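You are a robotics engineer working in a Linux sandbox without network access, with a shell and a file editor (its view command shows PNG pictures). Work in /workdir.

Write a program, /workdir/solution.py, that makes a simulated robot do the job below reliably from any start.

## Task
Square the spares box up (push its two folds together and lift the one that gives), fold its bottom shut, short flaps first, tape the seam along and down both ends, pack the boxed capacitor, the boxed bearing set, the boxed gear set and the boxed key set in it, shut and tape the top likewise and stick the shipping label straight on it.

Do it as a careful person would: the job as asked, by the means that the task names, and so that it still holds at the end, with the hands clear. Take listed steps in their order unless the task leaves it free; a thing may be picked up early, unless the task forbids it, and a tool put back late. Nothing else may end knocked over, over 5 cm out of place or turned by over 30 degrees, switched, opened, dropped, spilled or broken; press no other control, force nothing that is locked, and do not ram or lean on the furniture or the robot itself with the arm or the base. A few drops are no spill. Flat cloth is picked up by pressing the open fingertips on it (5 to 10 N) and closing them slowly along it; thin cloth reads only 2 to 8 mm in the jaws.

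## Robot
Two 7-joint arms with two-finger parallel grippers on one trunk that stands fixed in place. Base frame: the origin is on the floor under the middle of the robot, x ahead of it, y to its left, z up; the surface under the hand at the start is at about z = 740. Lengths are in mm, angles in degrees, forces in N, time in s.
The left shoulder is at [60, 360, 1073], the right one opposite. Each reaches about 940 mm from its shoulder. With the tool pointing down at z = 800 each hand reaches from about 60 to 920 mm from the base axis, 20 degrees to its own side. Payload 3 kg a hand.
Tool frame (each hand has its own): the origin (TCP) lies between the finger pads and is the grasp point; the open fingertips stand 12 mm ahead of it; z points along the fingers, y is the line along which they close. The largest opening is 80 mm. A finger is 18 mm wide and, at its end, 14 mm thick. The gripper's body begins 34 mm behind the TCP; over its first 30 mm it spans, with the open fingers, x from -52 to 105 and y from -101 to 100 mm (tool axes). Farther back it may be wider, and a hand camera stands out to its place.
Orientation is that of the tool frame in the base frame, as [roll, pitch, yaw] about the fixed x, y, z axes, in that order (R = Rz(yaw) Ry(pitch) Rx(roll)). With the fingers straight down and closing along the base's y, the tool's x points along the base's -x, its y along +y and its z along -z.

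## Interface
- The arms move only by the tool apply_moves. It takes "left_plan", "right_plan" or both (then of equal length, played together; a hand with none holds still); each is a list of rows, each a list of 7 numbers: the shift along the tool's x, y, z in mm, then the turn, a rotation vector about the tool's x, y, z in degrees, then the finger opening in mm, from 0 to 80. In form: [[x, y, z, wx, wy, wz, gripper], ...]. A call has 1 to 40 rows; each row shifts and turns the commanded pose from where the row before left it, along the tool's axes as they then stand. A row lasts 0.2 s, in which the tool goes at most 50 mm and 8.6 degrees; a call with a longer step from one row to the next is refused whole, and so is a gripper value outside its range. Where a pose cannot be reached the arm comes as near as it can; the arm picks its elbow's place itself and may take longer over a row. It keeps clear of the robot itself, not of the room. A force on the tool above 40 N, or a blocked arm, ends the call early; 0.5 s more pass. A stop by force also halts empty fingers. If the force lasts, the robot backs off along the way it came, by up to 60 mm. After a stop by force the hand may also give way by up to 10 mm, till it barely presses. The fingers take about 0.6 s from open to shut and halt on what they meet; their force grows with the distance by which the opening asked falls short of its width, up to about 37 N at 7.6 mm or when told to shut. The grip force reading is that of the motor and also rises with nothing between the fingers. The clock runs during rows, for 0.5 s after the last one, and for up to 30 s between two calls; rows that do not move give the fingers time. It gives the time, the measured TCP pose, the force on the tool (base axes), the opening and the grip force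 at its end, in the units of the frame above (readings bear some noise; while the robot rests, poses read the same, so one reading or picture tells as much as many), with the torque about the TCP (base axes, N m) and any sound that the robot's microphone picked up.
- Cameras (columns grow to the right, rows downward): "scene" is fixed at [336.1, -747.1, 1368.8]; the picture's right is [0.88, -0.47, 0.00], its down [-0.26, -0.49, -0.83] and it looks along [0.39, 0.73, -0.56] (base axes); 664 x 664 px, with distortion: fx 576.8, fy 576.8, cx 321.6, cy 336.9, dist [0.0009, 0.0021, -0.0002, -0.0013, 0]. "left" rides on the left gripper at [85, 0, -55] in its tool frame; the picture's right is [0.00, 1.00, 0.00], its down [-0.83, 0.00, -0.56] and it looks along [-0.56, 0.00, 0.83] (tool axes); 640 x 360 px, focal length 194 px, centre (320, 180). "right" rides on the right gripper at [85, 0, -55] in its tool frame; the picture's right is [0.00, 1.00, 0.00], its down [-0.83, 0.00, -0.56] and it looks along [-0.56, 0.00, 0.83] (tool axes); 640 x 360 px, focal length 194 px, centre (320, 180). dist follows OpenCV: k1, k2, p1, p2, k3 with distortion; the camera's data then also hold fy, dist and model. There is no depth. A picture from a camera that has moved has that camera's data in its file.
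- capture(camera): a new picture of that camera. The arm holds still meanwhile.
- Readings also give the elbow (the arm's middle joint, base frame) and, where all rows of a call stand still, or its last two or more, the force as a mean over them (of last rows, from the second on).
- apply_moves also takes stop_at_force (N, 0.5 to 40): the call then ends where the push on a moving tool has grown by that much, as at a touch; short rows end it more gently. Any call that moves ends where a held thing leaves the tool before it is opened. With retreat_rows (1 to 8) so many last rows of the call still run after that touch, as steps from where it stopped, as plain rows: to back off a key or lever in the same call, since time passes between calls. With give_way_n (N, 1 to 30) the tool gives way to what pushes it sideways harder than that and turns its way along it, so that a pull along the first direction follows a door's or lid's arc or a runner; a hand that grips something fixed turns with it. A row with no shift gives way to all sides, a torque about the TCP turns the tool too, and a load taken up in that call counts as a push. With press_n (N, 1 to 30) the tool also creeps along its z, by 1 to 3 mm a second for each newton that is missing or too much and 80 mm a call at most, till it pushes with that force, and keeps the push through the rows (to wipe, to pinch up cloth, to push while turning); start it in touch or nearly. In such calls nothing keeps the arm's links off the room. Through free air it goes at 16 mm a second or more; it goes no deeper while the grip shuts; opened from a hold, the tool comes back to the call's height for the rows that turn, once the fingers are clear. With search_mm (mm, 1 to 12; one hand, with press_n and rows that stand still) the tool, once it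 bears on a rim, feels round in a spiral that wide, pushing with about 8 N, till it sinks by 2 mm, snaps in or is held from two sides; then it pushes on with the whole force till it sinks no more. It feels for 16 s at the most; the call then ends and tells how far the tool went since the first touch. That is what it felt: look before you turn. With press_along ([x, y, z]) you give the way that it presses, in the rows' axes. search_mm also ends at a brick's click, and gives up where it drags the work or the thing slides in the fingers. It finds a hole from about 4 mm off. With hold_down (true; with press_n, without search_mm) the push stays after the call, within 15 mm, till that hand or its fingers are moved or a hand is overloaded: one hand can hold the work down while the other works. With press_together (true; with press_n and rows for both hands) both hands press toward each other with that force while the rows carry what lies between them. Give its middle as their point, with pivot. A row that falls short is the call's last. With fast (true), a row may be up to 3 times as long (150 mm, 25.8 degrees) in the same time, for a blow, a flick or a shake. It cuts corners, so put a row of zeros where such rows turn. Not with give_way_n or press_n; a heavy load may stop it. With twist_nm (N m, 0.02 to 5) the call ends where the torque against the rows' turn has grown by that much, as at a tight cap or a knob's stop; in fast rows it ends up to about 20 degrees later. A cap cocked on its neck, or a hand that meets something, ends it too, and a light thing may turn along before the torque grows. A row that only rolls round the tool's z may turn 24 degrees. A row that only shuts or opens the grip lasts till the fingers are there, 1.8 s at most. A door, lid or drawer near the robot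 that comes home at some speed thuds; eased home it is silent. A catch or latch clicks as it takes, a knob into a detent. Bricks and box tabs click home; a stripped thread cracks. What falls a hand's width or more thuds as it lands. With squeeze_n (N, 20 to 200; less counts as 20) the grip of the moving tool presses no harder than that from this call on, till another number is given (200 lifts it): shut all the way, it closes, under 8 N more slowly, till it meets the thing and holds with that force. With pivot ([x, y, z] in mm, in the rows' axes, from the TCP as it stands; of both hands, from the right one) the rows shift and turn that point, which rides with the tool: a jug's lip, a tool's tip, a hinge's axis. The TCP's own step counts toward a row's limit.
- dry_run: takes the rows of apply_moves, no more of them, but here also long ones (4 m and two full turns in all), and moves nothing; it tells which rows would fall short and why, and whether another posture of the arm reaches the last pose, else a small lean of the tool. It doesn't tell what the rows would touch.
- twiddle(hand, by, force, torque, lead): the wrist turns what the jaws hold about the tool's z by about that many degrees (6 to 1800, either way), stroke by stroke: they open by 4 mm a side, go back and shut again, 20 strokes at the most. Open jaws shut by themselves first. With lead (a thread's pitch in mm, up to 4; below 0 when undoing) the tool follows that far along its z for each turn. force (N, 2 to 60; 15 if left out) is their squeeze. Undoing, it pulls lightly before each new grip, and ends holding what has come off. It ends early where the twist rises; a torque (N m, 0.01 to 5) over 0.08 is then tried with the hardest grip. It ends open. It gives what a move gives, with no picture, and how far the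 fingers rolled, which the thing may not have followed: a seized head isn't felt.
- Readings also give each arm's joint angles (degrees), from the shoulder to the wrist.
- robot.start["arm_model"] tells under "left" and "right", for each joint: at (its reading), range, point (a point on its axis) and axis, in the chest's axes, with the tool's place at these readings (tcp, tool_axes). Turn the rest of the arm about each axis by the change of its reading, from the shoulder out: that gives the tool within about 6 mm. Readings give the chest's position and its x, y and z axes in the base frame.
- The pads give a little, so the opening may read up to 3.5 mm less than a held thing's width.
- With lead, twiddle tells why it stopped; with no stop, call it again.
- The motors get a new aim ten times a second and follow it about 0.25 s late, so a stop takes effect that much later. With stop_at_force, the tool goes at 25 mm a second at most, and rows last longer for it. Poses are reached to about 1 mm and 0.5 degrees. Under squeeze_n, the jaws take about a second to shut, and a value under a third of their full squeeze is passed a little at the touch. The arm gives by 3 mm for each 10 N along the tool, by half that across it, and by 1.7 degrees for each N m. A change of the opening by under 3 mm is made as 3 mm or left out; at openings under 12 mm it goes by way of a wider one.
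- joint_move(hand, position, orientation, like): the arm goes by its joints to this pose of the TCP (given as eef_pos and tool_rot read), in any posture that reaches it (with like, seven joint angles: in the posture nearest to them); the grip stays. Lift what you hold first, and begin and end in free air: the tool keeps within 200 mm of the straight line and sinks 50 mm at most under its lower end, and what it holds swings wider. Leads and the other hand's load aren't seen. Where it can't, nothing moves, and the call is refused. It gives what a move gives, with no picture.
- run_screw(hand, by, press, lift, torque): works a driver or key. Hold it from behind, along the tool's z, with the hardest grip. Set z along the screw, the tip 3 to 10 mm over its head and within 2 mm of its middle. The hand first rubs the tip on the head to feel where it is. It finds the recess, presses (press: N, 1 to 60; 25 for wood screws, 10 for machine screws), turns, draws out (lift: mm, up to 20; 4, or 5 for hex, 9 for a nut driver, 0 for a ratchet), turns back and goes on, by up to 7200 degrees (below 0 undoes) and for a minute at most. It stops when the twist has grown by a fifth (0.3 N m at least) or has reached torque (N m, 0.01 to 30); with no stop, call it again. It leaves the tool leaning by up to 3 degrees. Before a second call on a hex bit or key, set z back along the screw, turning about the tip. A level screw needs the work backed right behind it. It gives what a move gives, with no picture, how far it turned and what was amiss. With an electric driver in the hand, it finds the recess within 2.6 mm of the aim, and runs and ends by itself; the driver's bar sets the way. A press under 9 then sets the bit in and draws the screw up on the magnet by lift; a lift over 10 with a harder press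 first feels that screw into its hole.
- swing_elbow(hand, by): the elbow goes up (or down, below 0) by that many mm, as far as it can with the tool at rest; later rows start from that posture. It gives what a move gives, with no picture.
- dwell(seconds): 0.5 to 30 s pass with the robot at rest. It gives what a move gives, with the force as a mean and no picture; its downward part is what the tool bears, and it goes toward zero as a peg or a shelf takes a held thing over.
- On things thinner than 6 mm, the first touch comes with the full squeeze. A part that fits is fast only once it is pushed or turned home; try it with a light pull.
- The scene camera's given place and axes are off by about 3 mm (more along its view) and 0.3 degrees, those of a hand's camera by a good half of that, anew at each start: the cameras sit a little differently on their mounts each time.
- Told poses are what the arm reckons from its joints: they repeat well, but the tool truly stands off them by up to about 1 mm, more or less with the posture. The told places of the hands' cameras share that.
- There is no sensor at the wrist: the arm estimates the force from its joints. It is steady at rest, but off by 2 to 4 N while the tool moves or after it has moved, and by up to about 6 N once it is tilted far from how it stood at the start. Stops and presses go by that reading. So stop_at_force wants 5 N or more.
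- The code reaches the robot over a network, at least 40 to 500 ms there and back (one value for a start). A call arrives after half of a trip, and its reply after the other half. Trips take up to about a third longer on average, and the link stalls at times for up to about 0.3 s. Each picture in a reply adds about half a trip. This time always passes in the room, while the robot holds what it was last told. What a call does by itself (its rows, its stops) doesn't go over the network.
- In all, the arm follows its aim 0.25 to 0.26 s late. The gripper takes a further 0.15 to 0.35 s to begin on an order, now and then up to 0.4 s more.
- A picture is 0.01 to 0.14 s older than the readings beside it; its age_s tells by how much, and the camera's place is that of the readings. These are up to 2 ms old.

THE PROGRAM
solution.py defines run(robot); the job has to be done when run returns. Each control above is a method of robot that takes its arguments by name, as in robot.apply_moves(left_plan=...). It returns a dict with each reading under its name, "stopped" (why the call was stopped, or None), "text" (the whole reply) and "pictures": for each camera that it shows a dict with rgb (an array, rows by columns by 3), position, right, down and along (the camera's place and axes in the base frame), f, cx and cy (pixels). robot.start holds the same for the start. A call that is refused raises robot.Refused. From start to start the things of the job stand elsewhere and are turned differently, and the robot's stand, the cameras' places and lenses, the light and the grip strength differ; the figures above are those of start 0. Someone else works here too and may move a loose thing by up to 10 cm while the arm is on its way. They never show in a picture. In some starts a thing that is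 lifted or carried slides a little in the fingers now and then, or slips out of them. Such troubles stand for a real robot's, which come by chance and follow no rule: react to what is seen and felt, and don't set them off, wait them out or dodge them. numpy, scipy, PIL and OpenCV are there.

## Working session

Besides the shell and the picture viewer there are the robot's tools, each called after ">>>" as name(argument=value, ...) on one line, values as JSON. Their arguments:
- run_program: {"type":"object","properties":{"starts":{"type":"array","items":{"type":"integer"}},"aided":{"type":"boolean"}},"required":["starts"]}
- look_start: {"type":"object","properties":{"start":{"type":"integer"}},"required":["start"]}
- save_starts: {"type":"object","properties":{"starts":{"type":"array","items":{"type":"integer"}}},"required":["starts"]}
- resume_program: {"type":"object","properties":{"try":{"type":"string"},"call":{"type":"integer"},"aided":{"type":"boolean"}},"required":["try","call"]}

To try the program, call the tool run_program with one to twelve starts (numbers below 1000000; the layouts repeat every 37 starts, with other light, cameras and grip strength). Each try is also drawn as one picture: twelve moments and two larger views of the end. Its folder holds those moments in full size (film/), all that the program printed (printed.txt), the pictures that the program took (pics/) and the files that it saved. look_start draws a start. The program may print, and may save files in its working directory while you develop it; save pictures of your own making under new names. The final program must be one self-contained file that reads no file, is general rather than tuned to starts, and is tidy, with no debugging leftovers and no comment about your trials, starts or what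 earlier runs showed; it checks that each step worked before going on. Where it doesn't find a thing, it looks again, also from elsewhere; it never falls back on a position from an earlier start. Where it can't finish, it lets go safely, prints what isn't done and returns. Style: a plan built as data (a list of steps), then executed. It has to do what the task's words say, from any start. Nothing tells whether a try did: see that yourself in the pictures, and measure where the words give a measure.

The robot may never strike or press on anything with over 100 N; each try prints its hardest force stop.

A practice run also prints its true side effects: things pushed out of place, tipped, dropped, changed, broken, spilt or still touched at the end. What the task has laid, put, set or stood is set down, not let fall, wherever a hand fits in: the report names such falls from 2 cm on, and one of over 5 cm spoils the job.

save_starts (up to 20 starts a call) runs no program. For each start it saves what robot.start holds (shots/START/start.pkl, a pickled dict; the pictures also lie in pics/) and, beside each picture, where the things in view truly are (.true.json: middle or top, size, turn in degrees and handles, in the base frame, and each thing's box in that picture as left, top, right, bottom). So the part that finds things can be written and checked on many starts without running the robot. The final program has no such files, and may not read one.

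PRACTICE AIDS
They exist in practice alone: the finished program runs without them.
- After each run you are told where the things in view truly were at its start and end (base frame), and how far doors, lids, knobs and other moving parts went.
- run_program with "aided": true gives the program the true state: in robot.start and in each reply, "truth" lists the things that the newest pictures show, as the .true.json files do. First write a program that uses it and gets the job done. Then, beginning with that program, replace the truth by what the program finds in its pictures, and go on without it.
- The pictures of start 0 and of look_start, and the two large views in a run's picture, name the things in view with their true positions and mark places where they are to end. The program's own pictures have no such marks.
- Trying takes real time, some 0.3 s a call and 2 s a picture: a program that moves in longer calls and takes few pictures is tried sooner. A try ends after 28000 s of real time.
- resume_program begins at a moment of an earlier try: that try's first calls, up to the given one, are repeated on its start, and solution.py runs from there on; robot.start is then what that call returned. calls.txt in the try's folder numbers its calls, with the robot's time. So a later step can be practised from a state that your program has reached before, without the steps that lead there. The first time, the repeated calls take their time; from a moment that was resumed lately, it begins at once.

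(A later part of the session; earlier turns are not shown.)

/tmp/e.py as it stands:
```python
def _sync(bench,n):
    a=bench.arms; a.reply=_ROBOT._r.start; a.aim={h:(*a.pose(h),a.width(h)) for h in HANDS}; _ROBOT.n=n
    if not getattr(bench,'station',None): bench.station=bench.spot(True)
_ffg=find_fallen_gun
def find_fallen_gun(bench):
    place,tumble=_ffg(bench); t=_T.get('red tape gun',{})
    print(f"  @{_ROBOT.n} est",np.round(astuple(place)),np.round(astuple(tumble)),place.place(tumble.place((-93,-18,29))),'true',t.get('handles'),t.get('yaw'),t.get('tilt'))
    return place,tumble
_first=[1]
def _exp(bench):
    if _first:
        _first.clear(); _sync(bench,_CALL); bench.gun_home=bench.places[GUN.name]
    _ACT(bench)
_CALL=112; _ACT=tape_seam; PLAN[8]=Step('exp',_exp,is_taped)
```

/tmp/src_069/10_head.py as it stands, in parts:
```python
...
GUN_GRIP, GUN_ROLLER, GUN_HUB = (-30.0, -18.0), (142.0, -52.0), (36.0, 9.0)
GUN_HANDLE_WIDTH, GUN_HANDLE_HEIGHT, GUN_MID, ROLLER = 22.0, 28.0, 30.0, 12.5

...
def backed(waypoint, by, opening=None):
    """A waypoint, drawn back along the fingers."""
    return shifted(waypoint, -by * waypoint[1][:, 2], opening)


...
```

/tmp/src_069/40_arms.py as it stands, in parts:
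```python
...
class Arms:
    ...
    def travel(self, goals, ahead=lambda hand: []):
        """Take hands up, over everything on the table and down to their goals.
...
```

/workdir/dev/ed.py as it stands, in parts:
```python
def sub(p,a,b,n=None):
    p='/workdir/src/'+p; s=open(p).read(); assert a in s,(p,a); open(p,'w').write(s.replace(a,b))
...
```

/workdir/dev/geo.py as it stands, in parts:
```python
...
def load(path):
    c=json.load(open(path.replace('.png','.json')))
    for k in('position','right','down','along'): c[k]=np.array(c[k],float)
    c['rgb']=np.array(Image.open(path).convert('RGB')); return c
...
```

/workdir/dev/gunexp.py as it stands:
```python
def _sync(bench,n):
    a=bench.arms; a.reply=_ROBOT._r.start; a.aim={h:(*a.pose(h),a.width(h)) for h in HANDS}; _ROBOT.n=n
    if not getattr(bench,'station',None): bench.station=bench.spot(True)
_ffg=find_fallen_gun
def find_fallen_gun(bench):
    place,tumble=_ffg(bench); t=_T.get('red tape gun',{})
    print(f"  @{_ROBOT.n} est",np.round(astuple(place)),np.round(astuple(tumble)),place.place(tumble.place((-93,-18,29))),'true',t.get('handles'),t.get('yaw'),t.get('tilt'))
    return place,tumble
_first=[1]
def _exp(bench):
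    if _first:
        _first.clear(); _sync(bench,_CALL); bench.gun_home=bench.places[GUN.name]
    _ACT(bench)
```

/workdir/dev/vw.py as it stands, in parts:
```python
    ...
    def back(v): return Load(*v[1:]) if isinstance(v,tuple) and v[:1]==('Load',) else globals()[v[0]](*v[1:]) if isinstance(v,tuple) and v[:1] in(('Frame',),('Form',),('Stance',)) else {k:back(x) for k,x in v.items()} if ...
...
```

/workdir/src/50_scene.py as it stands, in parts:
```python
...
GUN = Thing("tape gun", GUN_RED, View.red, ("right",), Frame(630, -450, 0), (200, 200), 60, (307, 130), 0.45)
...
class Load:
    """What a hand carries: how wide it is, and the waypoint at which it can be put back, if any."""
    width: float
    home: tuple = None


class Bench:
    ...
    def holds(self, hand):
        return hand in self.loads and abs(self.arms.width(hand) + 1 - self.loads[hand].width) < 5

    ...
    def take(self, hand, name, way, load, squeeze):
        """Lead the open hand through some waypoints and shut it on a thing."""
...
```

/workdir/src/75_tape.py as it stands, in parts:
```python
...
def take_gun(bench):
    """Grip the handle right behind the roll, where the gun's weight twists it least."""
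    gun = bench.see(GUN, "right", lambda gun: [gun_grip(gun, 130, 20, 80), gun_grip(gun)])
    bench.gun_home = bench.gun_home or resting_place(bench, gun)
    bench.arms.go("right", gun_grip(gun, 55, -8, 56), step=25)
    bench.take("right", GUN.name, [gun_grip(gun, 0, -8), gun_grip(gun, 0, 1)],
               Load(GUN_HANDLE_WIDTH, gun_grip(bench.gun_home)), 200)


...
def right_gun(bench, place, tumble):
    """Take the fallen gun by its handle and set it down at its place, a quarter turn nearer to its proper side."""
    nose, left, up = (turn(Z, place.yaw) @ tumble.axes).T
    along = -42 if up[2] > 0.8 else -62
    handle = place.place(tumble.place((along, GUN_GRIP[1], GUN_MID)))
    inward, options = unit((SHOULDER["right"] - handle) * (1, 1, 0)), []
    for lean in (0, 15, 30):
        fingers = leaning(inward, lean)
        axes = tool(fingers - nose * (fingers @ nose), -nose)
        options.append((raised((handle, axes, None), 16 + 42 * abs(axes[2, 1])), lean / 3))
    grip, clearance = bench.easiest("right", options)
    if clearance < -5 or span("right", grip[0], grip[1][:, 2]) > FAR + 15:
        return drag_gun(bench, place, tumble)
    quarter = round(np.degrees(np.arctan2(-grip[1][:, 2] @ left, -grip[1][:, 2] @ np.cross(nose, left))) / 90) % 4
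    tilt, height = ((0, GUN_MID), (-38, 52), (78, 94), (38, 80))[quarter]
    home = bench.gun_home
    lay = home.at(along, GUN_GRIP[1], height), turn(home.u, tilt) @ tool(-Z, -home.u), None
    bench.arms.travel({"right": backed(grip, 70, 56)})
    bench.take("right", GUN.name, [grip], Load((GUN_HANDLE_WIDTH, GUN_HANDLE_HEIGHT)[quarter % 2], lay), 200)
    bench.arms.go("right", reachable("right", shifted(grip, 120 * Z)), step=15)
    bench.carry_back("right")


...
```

```bash
cd /workdir; PYTHONPATH=dev python3 - <<'E'
from ed import *
sub('src/10_head.py',"22.0, 28.0, 30.0, 12.5","22.0, 34.0, 30.0, 12.5")
sub('src/75_tape.py','''    bench.arms.travel({"right": backed(grip, 70, 56)})
    bench.take("right", GUN.name, [grip], Load((GUN_HANDLE_WIDTH, GUN_HANDLE_HEIGHT)[quarter % 2], lay), 200)
''','''    load = Load((GUN_HANDLE_WIDTH, GUN_HANDLE_HEIGHT)[quarter % 2], lay)
    bench.arms.travel({"right": backed(grip, 70, load.width + 32)})
    bench.take("right", GUN.name, [grip], load, 200)
''')
E
(cat dev/gunexp.py; echo "_CALL=112; _ACT=tape_seam; PLAN[8]=Step('exp',_exp,is_taped,tries=5)") > /tmp/e.py; cat src/90_plan.py; dev/build.sh dev 10 5 069_start32 8 /tmp/e.py
```

```text
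# ---------------------------------------------------------------------------- the job

@dataclass(frozen=True)
class Step:
    """Something to do, and the look that tells whether it has been done."""
    name: str
    action: object
    check: object
    arguments: tuple = ()
    tries: int = 3


def shutting(end):
    return [
        Step(f"fold the short {end} flaps", fold_short_flaps, are_short_flaps_in),
        Step("turn the box lengthwise", turn_box, is_turned, (True,)),
        Step(f"fold the first long {end} flap", fold_right_flap, is_right_flap_in),
        Step(f"fold the second long {end} flap", fold_left_flap, is_left_flap_in),
        Step(f"tape the {end}", tape_seam, is_taped, tries=5),
        Step("put the tape gun back", return_gun, is_gun_back, tries=5),
    ]


PLAN = [
    Step("find the things", survey, is_surveyed),
    Step("push the box open", open_box, is_open),
    Step("stand it bottom up", stand_box, is_standing),
    Step("square it", square_box, is_square),
    *shutting("bottom"),
    Step("turn it over", turn_over, is_upright),
    Step("open it wide", open_wide, is_wide_open),
    *[Step(f"pack the {part.name}", pack, is_packed, (part,), 5) for part in PARTS],
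    Step("turn the box crosswise", turn_box, is_turned, (False,)),
    *shutting("top"),
    Step("peel the label off", take_label, is_label_taken),
    Step("stick the label on", stick_label, is_labelled),
]


def get_clear(bench):
    """Draw the hands back after trouble. What they carry is put back; the label stays in the hand."""
    arms = bench.arms
    bench.loads = {hand: load for hand, load in bench.loads.items() if bench.holds(hand)}
    empty = [hand for hand in HANDS if hand not in bench.loads and arms.is_low(hand)]
    for hand in empty:
        arms.grip([hand], max(44, arms.width(hand)), squeeze_n=200)
    for hand in HANDS:
        with suppress(Refusal):
            if hand in empty:
                arms.go(hand, backed(arms.aim[hand], 30), step=15)
            arms.rise([hand])
    for hand, load in list(bench.loads.items()):
        if load.home:
            bench.carry_back(hand)


def outcome(bench, step, deed):
    """What a deed of a step returns. After trouble the hands are cleared, and it is None."""
    try:
        return bool(deed(bench, *step.arguments))
    except (Trouble, ValueError) as trouble:
        print(f"{step.name}: {trouble}")
    for _ in range(3):
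        with suppress(Trouble):
            return get_clear(bench)


def attempt(bench, step):
    """Do a step until its check is passed. A check that meets with trouble is made again."""
    for _ in range(step.tries):
        outcome(bench, step, step.action)
        verdicts = (outcome(bench, step, step.check) for _ in range(3))
        if next((verdict for verdict in verdicts if verdict is not None), False):
            return True
    return False


def run(robot):
    bench = Bench(robot)
    for index, step in enumerate(PLAN):
        if not attempt(bench, step):
            print("Not done:", "; ".join(left.name for left in PLAN[index:]))
            return
    print("The box is packed, taped and labelled.")
resume 069_start32 call 88Traceback (most recent call last):
  File "<stdin>", line 2, in <module>
  File "/workdir/dev/ed.py", line 2, in sub
    p='/workdir/src/'+p; s=open(p).read(); assert a in s,(p,a); open(p,'w').write(s.replace(a,b))
                           ~~~~^^^
FileNotFoundError: [Errno 2] No such file or directory: '/workdir/src/src/10_head.py'
```

```bash
cd /workdir; PYTHONPATH=dev python3 - <<'E'
from ed import *
sub('10_head.py',"22.0, 28.0, 30.0, 12.5","22.0, 34.0, 30.0, 12.5")
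sub('75_tape.py','''    bench.arms.travel({"right": backed(grip, 70, 56)})
    bench.take("right", GUN.name, [grip], Load((GUN_HANDLE_WIDTH, GUN_HANDLE_HEIGHT)[quarter % 2], lay), 200)
''','''    load = Load((GUN_HANDLE_WIDTH, GUN_HANDLE_HEIGHT)[quarter % 2], lay)
    bench.arms.travel({"right": backed(grip, 70, load.width + 32)})
    bench.take("right", GUN.name, [grip], load, 200)
''')
E
dev/build.sh dev 10 5 069_start32 8 /tmp/e.py
```

```text
resume 069_start32 call 88
```

>>> resume_program(try="069_start32", call=112, aided=true)

```text
start 32: the program ran to its end; ended at 745 s after 221 calls; force stops 0; side effects: none; picture: runs/074_start32/film.png
truly, at the start (base frame, mm): spares box middle [585.0, -143.0, 742.0], turned -89.0 degrees; boxed capacitor middle [772.0, 316.0, 767.0], turned -174.0 degrees; spares box inside top [541.0, -144.0, 818.0], turned -89.0 degrees; boxed bearing set middle [671.0, 305.0, 766.0], turned -169.0 degrees; boxed gear set middle [786.0, 212.0, 769.0], turned -179.0 degrees; boxed key set middle [686.0, 191.0, 765.0], turned -162.0 degrees; shipping label middle [845.0, -283.0, 815.0], turned -107.0 degrees; spares box left bottom flap middle [500.0, -110.0, 748.0], turned to 0.0 degrees (shut 90.0, open 0.0); spares box front bottom flap middle [497.0, -145.0, 742.0], turned to 0.0 degrees (shut 90.0, open 0.0); spares box left wall middle [585.0, -108.0, 748.0], turned to 2.0 degrees (shut 90.0, open 0.0); spares box back bottom flap middle [500.0, -295.0, 751.0], turned to 0.0 degrees (shut 90.0, open 0.0); spares box back wall middle [589.0, -293.0, 751.0], turned to 178.0 degrees (shut 90.0, open 0.0); spares box right bottom flap middle [505.0, -330.0, 744.0], turned to -0.0 degrees (shut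 90.0, open 0.0); spares box right wall middle [590.0, -328.0, 744.0], turned to 2.0 degrees (shut 90.0, open 0.0); spares box left top flap middle [670.0, -106.0, 748.0], turned to 0.0 degrees (shut 90.0, open 0.0); spares box front top flap middle [674.0, -141.0, 742.0], turned to 0.0 degrees (shut 90.0, open 0.0)
truly, at the end (base frame, mm): spares box middle [620.0, -176.0, 866.0], turned -11.0 degrees; boxed capacitor middle [772.0, 316.0, 767.0], turned -174.0 degrees; spares box inside top [635.0, -101.0, 911.0], turned -11.0 degrees; boxed bearing set middle [671.0, 305.0, 766.0], turned -169.0 degrees; boxed gear set middle [786.0, 212.0, 769.0], turned -179.0 degrees; boxed key set middle [686.0, 191.0, 765.0], turned -162.0 degrees; shipping label middle [846.0, -283.0, 815.0], turned -107.0 degrees; spares box front bottom flap middle [627.0, -138.0, 917.0], turned to 90.2 degrees (shut 90.0, open 0.0); red tape gun middle [652.0, -526.0, 769.0], turned 6.0 degrees; spares box left bottom flap middle [565.0, -88.0, 913.0], turned to 90.0 degrees (shut 90.0, open 0.0); spares box left wall middle [528.0, -79.0, 866.0], turned to 87.5 degrees (shut 90.0, open 0.0); spares box front top flap middle [620.0, -175.0, 778.0], turned to 0.9 degrees (shut 90.0, open 0.0); spares box right bottom flap middle [710.0, -114.0, 913.0], turned to 90.0 degrees (shut 90.0, open 0.0); picking board middle [731.0, 254.0, 746.0], turned -171.0 degrees
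truly, parts that move: spares box left bottom flap turns from 90 (shut) to 0 (open) degrees: 0 at the start, 0 to 90 on the way, 90 at the end; spares box front bottom flap turns from 90 (shut) to 0 (open) degrees: 0 at the start, 0 to 90.2 on the way, 90.2 at the end; spares box left wall turns from 90 (shut) to 0 (open) degrees: 2 at the start, 2 to 87.5 on the way, 87.5 at the end; spares box back bottom flap turns from 90 (shut) to 0 (open) degrees: 0 at the start, 0 to 90.3 on the way, 90.3 at the end; spares box back wall turns from 90 (shut) to 0 (open) degrees: 178 at the start, 92.5 to 178 on the way, 92.5 at the end; spares box right bottom flap turns from 90 (shut) to 0 (open) degrees: -0 at the start, -0 to 90 on the way, 90 at the end; spares box right wall turns from 90 (shut) to 0 (open) degrees: 2 at the start, 2 to 87.5 on the way, 87.5 at the end; spares box left top flap turns from 90 (shut) to 0 (open) degrees: 0 at the start, 0 to 0 on the way, -0 at the end
  @119 est [ 736. -348.  309.] [190.  -7.   0.] [ 674.4 -232.   764.5] true [[676.0, -227.0, 761.0]] -52.0 174
  @132 est [ 734. -453.  -58.] [187.  -6.   0.] [ 688.8 -329.9  764.1] true [[690.0, -325.0, 761.0]] -60.0 176
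exp: the hand missed the tape gun
  @153 est [ 744. -449.  304.] [186.  -5.   0.] [ 693.5 -327.5  763.2] true [[690.0, -325.0, 761.0]] -57.0 176
exp: the hand missed the tape gun
  @174 est [ 758. -439.  304.] [187.  -6.  -0.] [ 708.6 -317.2  763.4] true [[708.0, -311.0, 761.0]] -57.0 176
  @192 est [ 629. -449.    3.] [176.  -3.   0.] [ 499.1 -428.9  760.9] true [[496.0, -427.0, 761.0]] 2.0 176
   refused joint_move it found no way there; nothing moved
  @214 est [ 680. -496.   55.] [-92.  47.  -0.] [ 641.1 -552.4  906.9] true [[639.0, -555.0, 908.0]] 53.0 90
exp: the right hand stopped (stopped in row 14 (right hand): the held thing left the tool; the commanded pose is now the measured one)
  @232 est [ 620. -552.  -40.] [0 0 6] [ 504.2 -488.7  769. ] true [[502.0, -490.0, 769.0]] -41.0 0
  @250 est [ 689. -511.    7.] [0 0 6] [ 563.7 -553.2  769. ] true [[561.0, -554.0, 769.0]] 6.0 0
end 9@332 put the tape g t745 e[ 1.2 1.3 -0.8] [87 90 82 85]/87.5 [90 90 90 90]
```

```bash
cd /workdir; cat runs/074_start32/printed.txt | head -40; sed -n 112,256p runs/074_start32/calls.txt | cut -c1-170
```

```text
  @119 est [ 736. -348.  309.] [190.  -7.   0.] [ 674.4 -232.   764.5] true [[676.0, -227.0, 761.0]] -52.0 174
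  @132 est [ 734. -453.  -58.] [187.  -6.   0.] [ 688.8 -329.9  764.1] true [[690.0, -325.0, 761.0]] -60.0 176
exp: the hand missed the tape gun
  @153 est [ 744. -449.  304.] [186.  -5.   0.] [ 693.5 -327.5  763.2] true [[690.0, -325.0, 761.0]] -57.0 176
exp: the hand missed the tape gun
  @174 est [ 758. -439.  304.] [187.  -6.  -0.] [ 708.6 -317.2  763.4] true [[708.0, -311.0, 761.0]] -57.0 176
  @192 est [ 629. -449.    3.] [176.  -3.   0.] [ 499.1 -428.9  760.9] true [[496.0, -427.0, 761.0]] 2.0 176
   refused joint_move it found no way there; nothing moved
  @214 est [ 680. -496.   55.] [-92.  47.  -0.] [ 641.1 -552.4  906.9] true [[639.0, -555.0, 908.0]] 53.0 90
exp: the right hand stopped (stopped in row 14 (right hand): the held thing left the tool; the commanded pose is now the measured one)
  @232 est [ 620. -552.  -40.] [0 0 6] [ 504.2 -488.7  769. ] true [[502.0, -490.0, 769.0]] -41.0 0
  @250 est [ 689. -511.    7.] [0 0 6] [ 563.7 -553.2  769. ] true [[561.0, -554.0, 769.0]] 6.0 0
end 9@332 put the tape g t745 e[ 1.2 1.3 -0.8] [87 90 82 85]/87.5 [90 90 90 90]
112 241.9 s capture
113 245.4 s apply_moves
114 245.5 s capture
115 245.6 s capture
116 249.2 s apply_moves
117 249.3 s capture
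118 249.4 s capture
119 260.1 s apply_moves
120 264.6 s apply_moves
121 268.4 s apply_moves
122 272.1 s apply_moves
123 273.3 s apply_moves
124 274.9 s apply_moves
125 279.8 s joint_move
126 283.2 s apply_moves
127 283.3 s capture
128 283.4 s capture
129 287.0 s apply_moves
130 287.1 s capture
131 287.2 s capture
132 298.4 s apply_moves
133 302.3 s joint_move
134 305.2 s apply_moves
135 308.8 s apply_moves
136 310.4 s apply_moves
137 313.6 s apply_moves
138 314.6 s apply_moves
139 316.3 s apply_moves
140 320.0 s joint_move
141 322.6 s apply_moves
142 322.7 s capture
143 322.8 s capture
144 325.8 s apply_moves
145 329.2 s apply_moves
146 329.3 s capture
147 332.8 s apply_moves
148 332.8 s capture
149 333.0 s capture
150 336.6 s apply_moves
151 336.6 s capture
152 336.8 s capture
153 347.6 s apply_moves
154 351.4 s joint_move
155 353.6 s apply_moves
156 357.2 s apply_moves
157 358.9 s apply_moves
158 361.4 s apply_moves
159 362.4 s apply_moves
160 364.2 s apply_moves
161 367.8 s joint_move
162 371.1 s apply_moves
163 371.2 s capture
164 371.4 s capture
165 374.2 s apply_moves
166 378.3 s apply_moves
167 378.4 s capture
168 382.0 s apply_moves
169 382.1 s capture
170 382.2 s capture
171 385.8 s apply_moves
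172 385.9 s capture
173 386.1 s capture
174 396.9 s apply_moves
175 401.2 s joint_move
176 403.6 s apply_moves
177 407.2 s apply_moves
178 408.9 s apply_moves
179 411.1 s apply_moves
180 415.1 s apply_moves
181 416.7 s apply_moves
182 418.7 s apply_moves
183 421.3 s apply_moves
184 423.3 s apply_moves
185 424.7 s apply_moves
186 428.9 s apply_moves
187 428.9 s capture
188 429.1 s capture
189 432.7 s apply_moves
190 432.8 s capture
191 432.9 s capture
192 443.8 s apply_moves
193 448.0 s apply_moves
194 451.6 s apply_moves
195 453.4 s apply_moves
196 455.6 s apply_moves
197 459.3 s apply_moves
198 460.9 s apply_moves
199 462.9 s apply_moves
200 465.8 s apply_moves
201 467.6 s apply_moves
202 468.9 s apply_moves
203 473.1 s apply_moves
204 473.2 s capture
205 473.4 s capture
206 475.9 s apply_moves
207 478.2 s apply_moves
208 480.8 s joint_move
209 485.1 s apply_moves
210 488.6 s joint_move
211 491.4 s apply_moves
212 491.5 s capture
213 491.6 s capture
214 502.9 s apply_moves
215 505.9 s apply_moves
216 509.5 s apply_moves
217 511.3 s apply_moves
218 513.5 s apply_moves
219 516.8 s apply_moves
220 520.4 s apply_moves
221 520.5 s capture
222 520.6 s capture
223 523.5 s apply_moves
224 526.9 s apply_moves
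225 527.0 s capture
226 530.5 s apply_moves
227 530.5 s capture
228 530.7 s capture
229 534.1 s apply_moves
230 534.2 s capture
231 534.3 s capture
232 539.1 s apply_moves
233 543.2 s joint_move
234 545.4 s apply_moves
235 549.0 s apply_moves
236 550.6 s apply_moves
237 552.8 s apply_moves
238 555.5 s apply_moves
239 557.5 s apply_moves
240 559.5 s apply_moves
241 562.3 s apply_moves
242 563.9 s apply_moves
243 565.2 s apply_moves
244 569.4 s apply_moves
245 569.5 s capture
246 569.7 s capture
247 573.9 s apply_moves
248 574.0 s capture
249 574.1 s capture
250 578.9 s apply_moves
251 582.2 s apply_moves
252 582.3 s capture
253 582.5 s capture
254 585.2 s apply_moves
255 588.8 s apply_moves
256 592.2 s apply_moves
```

View /workdir/runs/074_start32/film.png

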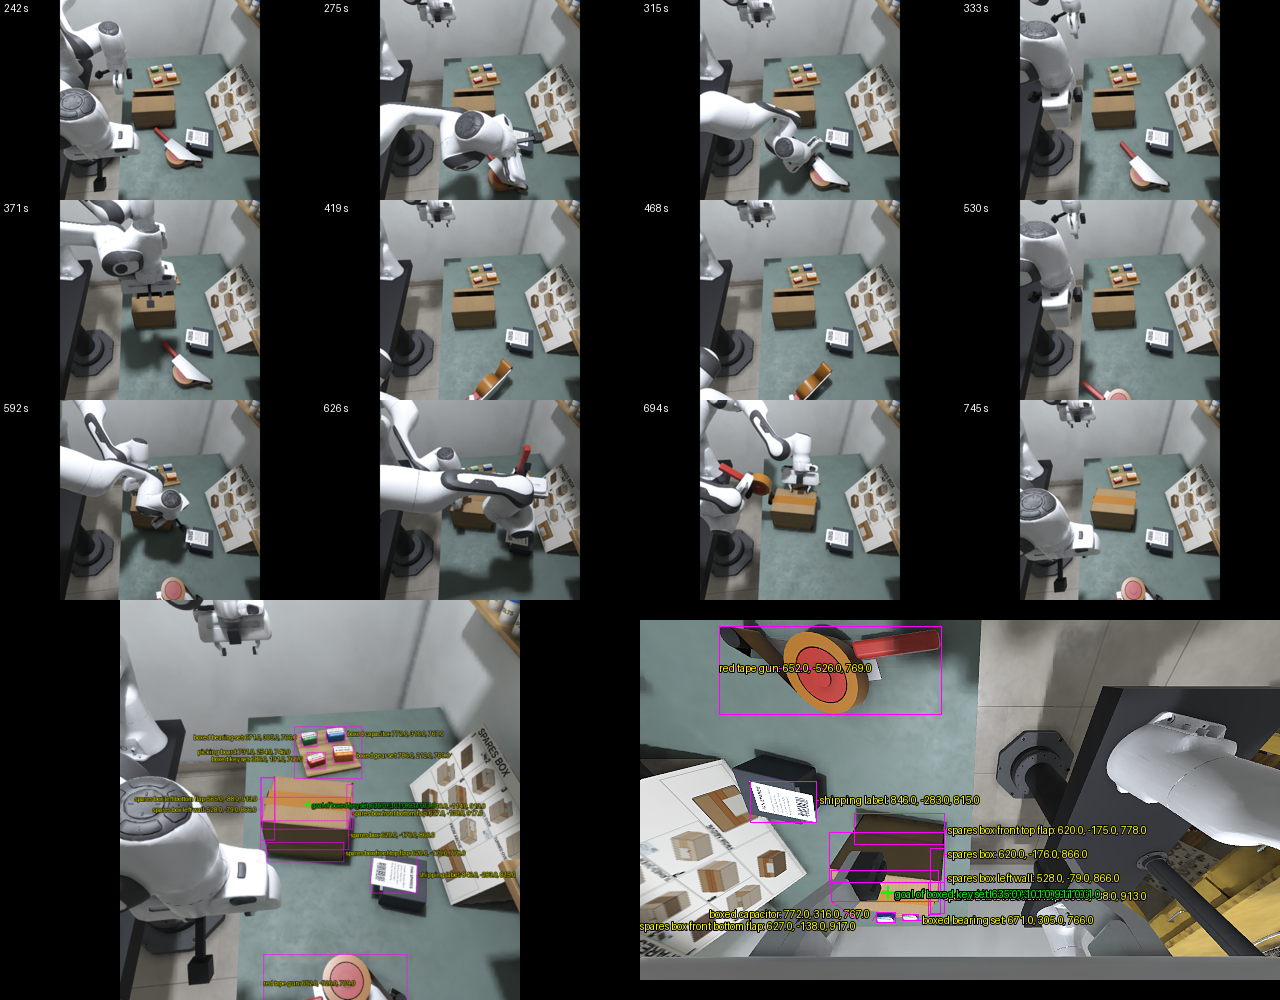

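```bash
cd /workdir; ls runs/074_start32; sed -n 1,200p runs/074_start32/log.txt | cut -c1-260 | sed -n '18,48p;60,72p;76,108p'
```

```text
calls.txt
film
film.png
log.txt
pics
printed.txt
raw.pkl
solution.py
state_10.pkl
state_25.pkl
state_8.pkl
state_9.pkl
steps.txt
truth_114.pkl
truth_115.pkl
truth_117.pkl
truth_118.pkl
truth_127.pkl
truth_128.pkl
truth_130.pkl
truth_131.pkl
truth_142.pkl
truth_143.pkl
truth_146.pkl
truth_148.pkl
truth_149.pkl
truth_151.pkl
truth_152.pkl
truth_163.pkl
truth_164.pkl
truth_167.pkl
truth_169.pkl
truth_170.pkl
truth_172.pkl
truth_173.pkl
truth_187.pkl
truth_188.pkl
truth_190.pkl
truth_191.pkl
truth_204.pkl
truth_205.pkl
truth_212.pkl
truth_213.pkl
truth_221.pkl
truth_222.pkl
truth_225.pkl
truth_227.pkl
truth_228.pkl
truth_230.pkl
truth_231.pkl
truth_245.pkl
truth_246.pkl
truth_248.pkl
truth_249.pkl
truth_252.pkl
truth_253.pkl
truth_259.pkl
truth_260.pkl
truth_266.pkl
truth_270.pkl
truth_273.pkl
truth_324.pkl
truth_325.pkl
truth_328.pkl
truth_331.pkl
      fit [ 686.2 -193.2  153. ] q0.13
      fit [ 739.2 -347.7  298.6] q0.22
      fit [ 692.5 -224.7   -3.4] q0.19
      fit [ 630.7 -247.    47.3] q0.19
      fit [ 695.  -219.5  156.3] q0.15
      fit [ 699.  -223.5  281.5] q0.19
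      fit [ 752.  -322.7  -50.9] q0.18
      fit [ 580.  -129.7  132.7] q0.23
      fit [ 579.5 -130.2  133. ] q0.23
      fit [ 723.5 -333.7  297.3] q0.27
      fit [ 752.  -310.5  -36. ] q0.16
      fit [ 651.7 -238.2  110.4] q0.19
      fit [ 572.5 -142.5  128.3] q0.19
      fit [ 730.5 -344.2  308.1] q0.19
      fit [ 729.2 -265.    -5. ] q0.19
      fit [ 655.2 -262.7   89.4] q0.16
      fit [ 640.7 -242.2  141.7] q0.12
      fit [ 681.5 -223.5  305.2] q0.15
      fit [ 727.5 -347.2  -52.9] q0.44
      fit [ 622.  -117.5  126.1] q0.23
      fit [ 614.5 -247.5  142.3] q0.18
      fit [ 727.  -346.   307.2] q0.42
      fit [ 732.7 -347.2  -37.6] q0.36
      fit [ 629.  -255.7  131.9] q0.19
      fit [ 628.5 -254.5  131.3] q0.19
      fit [ 685.  -195.5  267.9] q0.19
      fit [ 685.5 -226.5   13.6] q0.18
      fit [ 658.7 -226.    70.3] q0.25
      fit [ 623.2 -265.   149.5] q0.12
      fit [ 690.2 -211.2  289. ] q0.24
      fit [ 643.5 -254.5  -52.6] q0.13
      fit refined [ 735.9 -348.1  -50.5] [190.  -7.   0.] q0.56
      fit [ 735.9 -348.1  -50.5] q0.49
      fit refined [ 735.9 -348.1  309.5] [190.3  -7.4   0. ] q0.57
      fit [ 735.9 -348.1  309.5] q0.48
      fit refined [ 738.8 -348.   -49.5] [185.4  -4.6   0. ] q0.54
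      fit [ 738.8 -348.   -49.5] q0.49
      fit refined [ 741.6 -344.7  293.4] [ 6.7 -0.2  0. ] q0.35
      fit [ 741.6 -344.7  293.4] q0.26
      fit refined [ 713.3 -342.5  299.5] [128.9  -7.    0.1] q0.44
      fit [ 713.3 -342.5  299.5] q0.38
      fit refined [ 664.1 -229.1   72.8] [188.6  43.    0. ] q0.27
      fit [ 664.1 -229.1   72.8] q0.20
119 t260.1 apply_moves cross:764<travel:786<park:800 | l [ 471.2  340.7 1099.5] F[ 0.6 -0.3 -0.5] w80.0 | r [ 626.1 -359.9 1091.1] F[ 0.9  1.  -1. ] w80.0
122 t272.1 apply_moves drag_gun:1498<right_gun:1514<return_gun:1536 | l [ 471.   341.1 1099.5] F[ 1.3 -0.6  0.1] w80.0 | r [ 758.5 -438.3  811.8] F[0.  2.  4.3] w0.0
123 t273.3 apply_moves drag_gun:1499<right_gun:1514<return_gun:1536 | l [ 471.3  340.7 1099.4] F[ 0.7 -0.8 -0.5] w80.0 | r [ 757.7 -439.6  848.9] F[ 0.2 -0.6 -0.9] w0.0
124 t274.9 apply_moves rise:748<travel:784<peer:805 | l [ 471.3  340.7 1099.4] F[ 0.1 -1.6 -0.6] w80.0 | r [ 759.9 -439.8 1058.3] F[ 1.2 -0.2 -1.5] w0.0
125 t279.8 joint_move swing:753<travel:785<peer:805 | l [ 471.1  340.8 1099.5] F[ 0.9 -3.5  0.2] w80.0 | r [ 469.8 -359.8 1149.4] F[ 1.1 -0.2 -1.6] w0.0
126 t283.2 apply_moves cross:764<travel:786<peer:805 | l [ 469.7  190.  1149.6] F[ 0.7  0.2 -0.7] w80.0 | r [ 469.9 -290.1 1149.9] F[ 0.9 -1.4  0.4] w79.8
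127 t283.2 capture look:685<peer:806<views_from:918 left
128 t283.2 capture look:685<peer:806<views_from:918 right
129 t287.0 apply_moves cross:764<travel:786<peer:805 | l [ 592.7 -155.3 1090. ] F[ 0.3  0.5 -0.9] w80.0 | r [ 643.  -455.1 1089.5] F[ 0.8 -0.1  0. ] w79.8
130 t287.0 capture look:685<peer:806<views_of:922 left
131 t287.0 capture look:685<peer:806<views_of:922 right
      fit [ 753.2 -389.1  -50.7] q0.33
      fit [ 631.7 -272.1  119.1] q0.43
      fit [ 616.  -276.6  129.3] q0.31
      fit [ 751.  -407.1  300.8] q0.44
      fit [ 722.5 -327.3  -44.5] q0.14
      fit [ 708.  -305.8   81.1] q0.17
      fit [ 576.2 -232.8  128.2] q0.20
      fit [ 734.2 -450.3  284.1] q0.29
      fit [ 696.2 -320.3  -38.7] q0.10
      fit [ 708.  -291.8   64. ] q0.16
      fit [ 712.7 -304.6  167.8] q0.12
      fit [ 730.7 -448.6  288.5] q0.23
      fit [ 687.5 -320.3   35.3] q0.21
      fit [ 639.7 -337.3   45.9] q0.21
      fit [ 704.  -318.6  180. ] q0.08
      fit [ 709.7 -315.6  277.5] q0.18
      fit [ 698.  -327.3  -55.2] q0.13
      fit [ 659.  -377.6  122.8] q0.21
      fit [ 648.  -430.6  144.4] q0.19
      fit [ 729.  -448.6  290.8] q0.26
      fit [ 734.7 -374.6  -35.5] q0.14
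      fit [ 632.7 -344.3  117.7] q0.21
      fit [ 623.5 -407.8  138.8] q0.13
```

```bash
cd /workdir; grep -E "^(13[2-9]|15[3-9]|17[4-9]|18[0-5]|19[2-9]|20[0-9]|21[0-9]|220) " runs/074_start32/log.txt | sed 's/| l [^|]*//' | cut -c1-230; cat dev/pic.py
```

```text
132 t298.4 apply_moves cross:764<travel:786<park:800 | r [ 643.  -455.1 1089.8] F[-0.6  0.5 -0.7] w79.8
133 t302.3 joint_move swing:753<travel:785<right_gun:1520 | r [ 676.9 -436.6 1059.8] F[-0.2  1.  -0.3] w79.8
134 t305.2 apply_moves cross:764<travel:786<right_gun:1520 | r [ 676.8 -365.7  838.1] F[ 0.4 -0.8 -0.7] w53.8
135 t308.8 apply_moves take:890<right_gun:1521<return_gun:1536 | r [ 704.2 -356.5  773.6] F[-0.1  0.4  1.2] w53.8
136 t310.4 apply_moves grip:737<take:892<right_gun:1521 | r [ 704.4 -356.9  777.2] F[-0.8 -1.7  5.1] w27.7
137 t313.6 apply_moves grip:737<get_clear:1962<outcome:1981 | r [ 703.9 -357.5  777.1] F[ 2.3 -0.3 -0.7] w44.0
138 t314.6 apply_moves get_clear:1966<outcome:1981<attempt:1987 | r [ 691.7 -362.1  800.3] F[ 2.1  0.8 -1.2] w44.0
139 t316.3 apply_moves rise:748<get_clear:1967<outcome:1981 | r [ 692.1 -361.8 1059.4] F[ 1.3  0.1 -1.7] w44.0
153 t347.6 apply_moves cross:764<travel:786<park:800 | r [ 646.6 -450.8 1088.7] F[1.8 0.1 0.5] w80.0
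154 t351.4 joint_move swing:753<travel:785<right_gun:1520 | r [ 682.7 -434.7 1060. ] F[1.  0.1 1.1] w80.0
155 t353.6 apply_moves cross:764<travel:786<right_gun:1520 | r [ 683.4 -365.3  837.7] F[ 1.6 -0.6 -0.4] w54.0
156 t357.2 apply_moves take:890<right_gun:1521<return_gun:1536 | r [ 711.1 -353.   773.5] F[ 2.1 -1.3  0.3] w54.0
157 t358.9 apply_moves grip:737<take:892<right_gun:1521 | r [ 711.3 -352.9  777. ] F[2.1 2.2 6.9] w27.7
158 t361.4 apply_moves grip:737<get_clear:1962<outcome:1981 | r [ 711.  -352.9  778. ] F[ 0.7 -1.2 -0.3] w43.7
159 t362.4 apply_moves get_clear:1966<outcome:1981<attempt:1987 | r [ 699.2 -358.7  800.6] F[ 2.1  0.6 -1.1] w43.7
174 t396.9 apply_moves cross:764<travel:786<park:800 | r [ 660.7 -441.8 1089.6] F[ 2.1  0.5 -0.6] w79.8
175 t401.2 joint_move swing:753<travel:785<right_gun:1520 | r [ 709.4 -415.9 1060.2] F[-0.7  0.6 -0.4] w79.8
176 t403.6 apply_moves cross:764<travel:786<right_gun:1520 | r [ 709.3 -345.3  834. ] F[ 1.4 -0.1 -0.4] w53.7
177 t407.2 apply_moves take:890<right_gun:1521<return_gun:1536 | r [ 726.5 -342.8  764.9] F[0.1 0.2 1.5] w53.7
178 t408.9 apply_moves grip:737<take:892<right_gun:1521 | r [ 726.7 -342.9  766. ] F[ 1.1 -0.2  3.1] w24.2
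179 t411.1 apply_moves right_gun:1522<return_gun:1536<tape_seam:1662 | r [ 725.8 -342.5  884.6] F[ 0.8 -0.1 -4.3] w22.0
180 t415.1 apply_moves cross:764<travel:786<carry_back:912 | r [ 592.1 -550.5 1139.6] F[ 4.5 -0.3 -6.5] w22.0
181 t416.7 apply_moves put_back:904<carry_back:913<right_gun:1523 | r [ 590.6 -548.9  984.1] F[ 1.6 -0.7 -6.8] w22.0
182 t418.7 apply_moves put_back:905<carry_back:913<right_gun:1523 | r [ 591.2 -549.7  858.8] F[ 3.1 -1.  -6.8] w22.0
183 t421.3 apply_moves put_back:906<carry_back:913<right_gun:1523 | r [ 591.  -550.1  831.4] F[ 1.4 -1.7 -0.5] w22.0
184 t423.3 apply_moves grip:737<release:898<put_back:907 | r [ 590.8 -550.   831.1] F[ 3.1 -0.4 -3. ] w52.0
185 t424.7 apply_moves put_back:908<carry_back:913<right_gun:1523 | r [ 598.3 -616.8  847.6] F[ 3.8  0.2 -7.3] w53.4
192 t443.8 apply_moves cross:764<travel:786<park:800 | r [ 460.7 -551.  1090.2] F[ 0.5  0.5 -0.9] w80.0
193 t448.0 apply_moves cross:764<travel:786<right_gun:1520 | r [ 526.4 -427.3  831.7] F[0.5 2.1 0.9] w54.0
194 t451.6 apply_moves take:890<right_gun:1521<return_gun:1536 | r [ 530.2 -427.   761.1] F[1.9 0.7 1.7] w54.0
195 t453.4 apply_moves grip:737<take:892<right_gun:1521 | r [ 530.1 -426.9  761.1] F[1.5 1.2 1.5] w22.0
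196 t455.6 apply_moves right_gun:1522<return_gun:1536<tape_seam:1662 | r [ 529.9 -427.   879.9] F[ 1.5  0.5 -4.3] w22.0
197 t459.3 apply_moves cross:764<travel:786<carry_back:912 | r [ 592.6 -550.  1139.8] F[ 4.2 -1.8 -7.5] w22.0
198 t460.9 apply_moves put_back:904<carry_back:913<right_gun:1523 | r [ 591.3 -550.   984.1] F[ 3.4 -1.3 -6.5] w22.0
199 t462.9 apply_moves put_back:905<carry_back:913<right_gun:1523 | r [ 591.1 -550.5  859.2] F[ 3.1 -1.9 -5.4] w22.0
200 t465.8 apply_moves put_back:906<carry_back:913<right_gun:1523 | r [ 591.3 -550.8  833.9] F[ 4.6 -0.8 -5.6] w22.0 STOP stopped in row 10 (right hand): the force on the tool changed by as much as was asked; the commanded pose no
201 t467.6 apply_moves grip:737<release:898<put_back:907 | r [ 590.8 -550.3  833.5] F[ 3.3 -1.6 -3.3] w52.1
202 t468.9 apply_moves put_back:908<carry_back:913<right_gun:1523 | r [ 598.9 -616.9  849.6] F[ 3.5 -0.2 -3.7] w52.1
203 t473.1 apply_moves cross:764<travel:786<peer:805 | r [ 473.1 -284.9 1147.7] F[ 1.4 -0.8 -0.1] w80.0
204 t473.1 capture look:685<peer:806<views_from:918 left
205 t473.1 capture look:685<peer:806<views_from:918 right
206 t475.9 apply_moves travel:790<peer:805<views_of:922 | r [ 472.9 -284.9 1147.8] F[ 0.9 -0.3  0. ] w80.0
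207 t478.2 apply_moves travel:790<peer:805<views_of:922 | r [ 468.8 -439.6 1102. ] F[ 1.3  1.1 -0.8] w80.0
208 t480.8 joint_move swing:753<travel:793<peer:805 | r [ 469.1 -439.4 1102. ] F[ 0.5  0.5 -0.3] w80.0
209 t485.1 apply_moves cross:764<travel:794<peer:805 | r [ 468.9 -439.  1102.2] F[1.3 0.6 0.6] w80.0
210 t488.6 joint_move swing:753<travel:793<peer:805 | r [ 470.3 -440.  1100.4] F[ 0.9  0.3 -0.2] w80.0
211 t491.4 apply_moves cross:764<travel:794<peer:805 | r [ 675.9 -771.9 1089. ] F[ 1.   1.2 -2. ] w80.0
212 t491.4 capture look:685<peer:806<views_of:922 left
213 t491.4 capture look:685<peer:806<views_of:922 right
214 t502.9 apply_moves cross:764<travel:786<park:800 | r [ 676.1 -771.2 1089.9] F[0.5 0.4 0.6] w80.0
215 t505.9 apply_moves cross:764<travel:786<right_gun:1520 | r [ 681.7 -491.8  933.7] F[ 0.9 -0.1  0.1] w66.0
216 t509.5 apply_moves take:890<right_gun:1521<return_gun:1536 | r [ 651.7 -534.7  884.6] F[0.5 1.8 0.6] w66.0
217 t511.3 apply_moves grip:737<take:892<right_gun:1521 | r [ 651.7 -535.2  884.5] F[0.4 1.9 0.1] w34.1
218 t513.5 apply_moves right_gun:1522<return_gun:1536<tape_seam:1662 | r [ 652.2 -534.  1003.5] F[ 0.4 -0.5 -5.2] w34.0
219 t516.8 apply_moves cross:764<travel:786<carry_back:912 | r [ 590.7 -550.8 1140. ] F[ 1.9  0.7 -1.4] w5.5 STOP stopped in row 14 (right hand): the held thing left the tool; the commanded pose is now the measured one
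220 t520.4 apply_moves cross:764<travel:786<peer:805 | r [ 610.4 -215.4 1110. ] F[ 0.1  1.2 -0.3] w79.4
"""pic.py RUN call call ... -> v/a.png (2 columns)"""
import sys,glob
from PIL import Image
def path(run,n):
    L=[l for l in open(f'/workdir/runs/{run}/log.txt').read().split('\n') if ' capture ' in l]
    fs=sorted(glob.glob(f'/workdir/runs/{run}/pics/*.png'),key=lambda p:int(p.split('/')[-1].split('_')[0]))
    ns=[int(l.split()[0]) for l in L]; return fs[ns.index(n)+len(fs)-len(ns)]
if __name__=='__main__':
    fs=[]; run=None
    for a in sys.argv[1:]:
        if 'start' in a: run=a
        else: fs.append(path(run,int(a)))
    s=Image.new('RGB',(1280,360*((len(fs)+1)//2)))
    for i,f in enumerate(fs): im=Image.open(f); im.thumbnail((640,360)); s.paste(im,(i%2*640,i//2*360))
    s.save('/workdir/v/a.png')
```

```bash
cd /workdir; PYTHONPATH=dev python3 - <<'E'
from ed import *
sub('50_scene.py','''    """What a hand carries: how wide it is, and the waypoint at which it can be put back, if any."""
    width: float
    home: tuple = None
''','''    """What a hand carries: how wide it is, give or take some play, and the waypoint at which it can be put back."""
    width: float
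    home: tuple = None
    play: float = 5.0
''')
sub('50_scene.py',"self.loads[hand].width) < 5","self.loads[hand].width) < self.loads[hand].play")
sub('10_head.py',"GUN_HANDLE_WIDTH, GUN_HANDLE_HEIGHT, GUN_MID, ROLLER = 22.0, 34.0, 30.0, 12.5","GUN_MID, ROLLER = 30.0, 12.5\nHANDLE_WIDTH, HANDLE_HEIGHT = 22.0, 34.0")
sub('75_tape.py',"Load(GUN_HANDLE_WIDTH, gun_grip","Load(HANDLE_WIDTH, gun_grip")
sub('75_tape.py','''    load = Load((GUN_HANDLE_WIDTH, GUN_HANDLE_HEIGHT)[quarter % 2], lay)
    bench.arms.travel({"right": backed(grip, 70, load.width + 32)})
    bench.take("right", GUN.name, [grip], load, 200)
''','''    bench.arms.travel({"right": backed(grip, 70, (HANDLE_WIDTH, HANDLE_HEIGHT)[quarter % 2] + 32)})
    bench.take("right", GUN.name, [grip], Load((HANDLE_WIDTH + HANDLE_HEIGHT) / 2, lay, 11), 200)
''')
E
grep -n "GUN_HANDLE_" src/*.py dev/*.py; cat dev/build.sh; dev/build.sh dev 99 5; (OMP_NUM_THREADS=1 python3 dev/mock.py 2>&1 | tail -45)
```

```text
#!/bin/bash
# build.sh final | build.sh dev [stop=99] [tries=3] [resume_run resume_step] [extra.py]
cd /workdir; cat src/*.py > solution.py
if [ "$1" != final ]; then
  cat dev/harness.py >> solution.py
  R=None; [ -n "$4" ] && [ "$4" != - ] && R="('$4',$5)" && python3 -c "
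import pickle,glob; d=(glob.glob('/workdir/runs/$4')+glob.glob('/workdir/runs/$4_*'))[0]; print('resume',d.split('/')[-1],'call',pickle.load(open(d+'/state_$5.pkl','rb'))['n'])"
  echo "DEV_STOP=${2:-99}; DEV_TRIES=${3:-3}; DEV_RESUME=$R" >> solution.py
  [ -n "$6" ] && cat $6 >> solution.py
fi
python3 -c "import ast;ast.parse(open('solution.py').read())"; python3 -m pyflakes solution.py 2>/dev/null | head
board 1 l:open_box n1 0@21
body 2 l:swing<travel n2 60@23 83@3
clear 12 grip n3 -8@14 1@14 12@33
feeder 10 r:turn_over n1 3@13
gun 1 r:open_box hand n3 0@13 3@18 5@34
gun 10 r:turn_over hand n1 8@18
joint 8 r:near_end<tape_seam q4 n1 4@18
shelf 8 r:bring_gun<tape_seam n4 -4@13 11@9 11@21 17@34
shelf 21 r:bring_gun<tape_seam n1 -2@13
stretch 12 l:take<take_part n1 5@14
stretch 24 l:lay_label<stick_label n1 5@31
```

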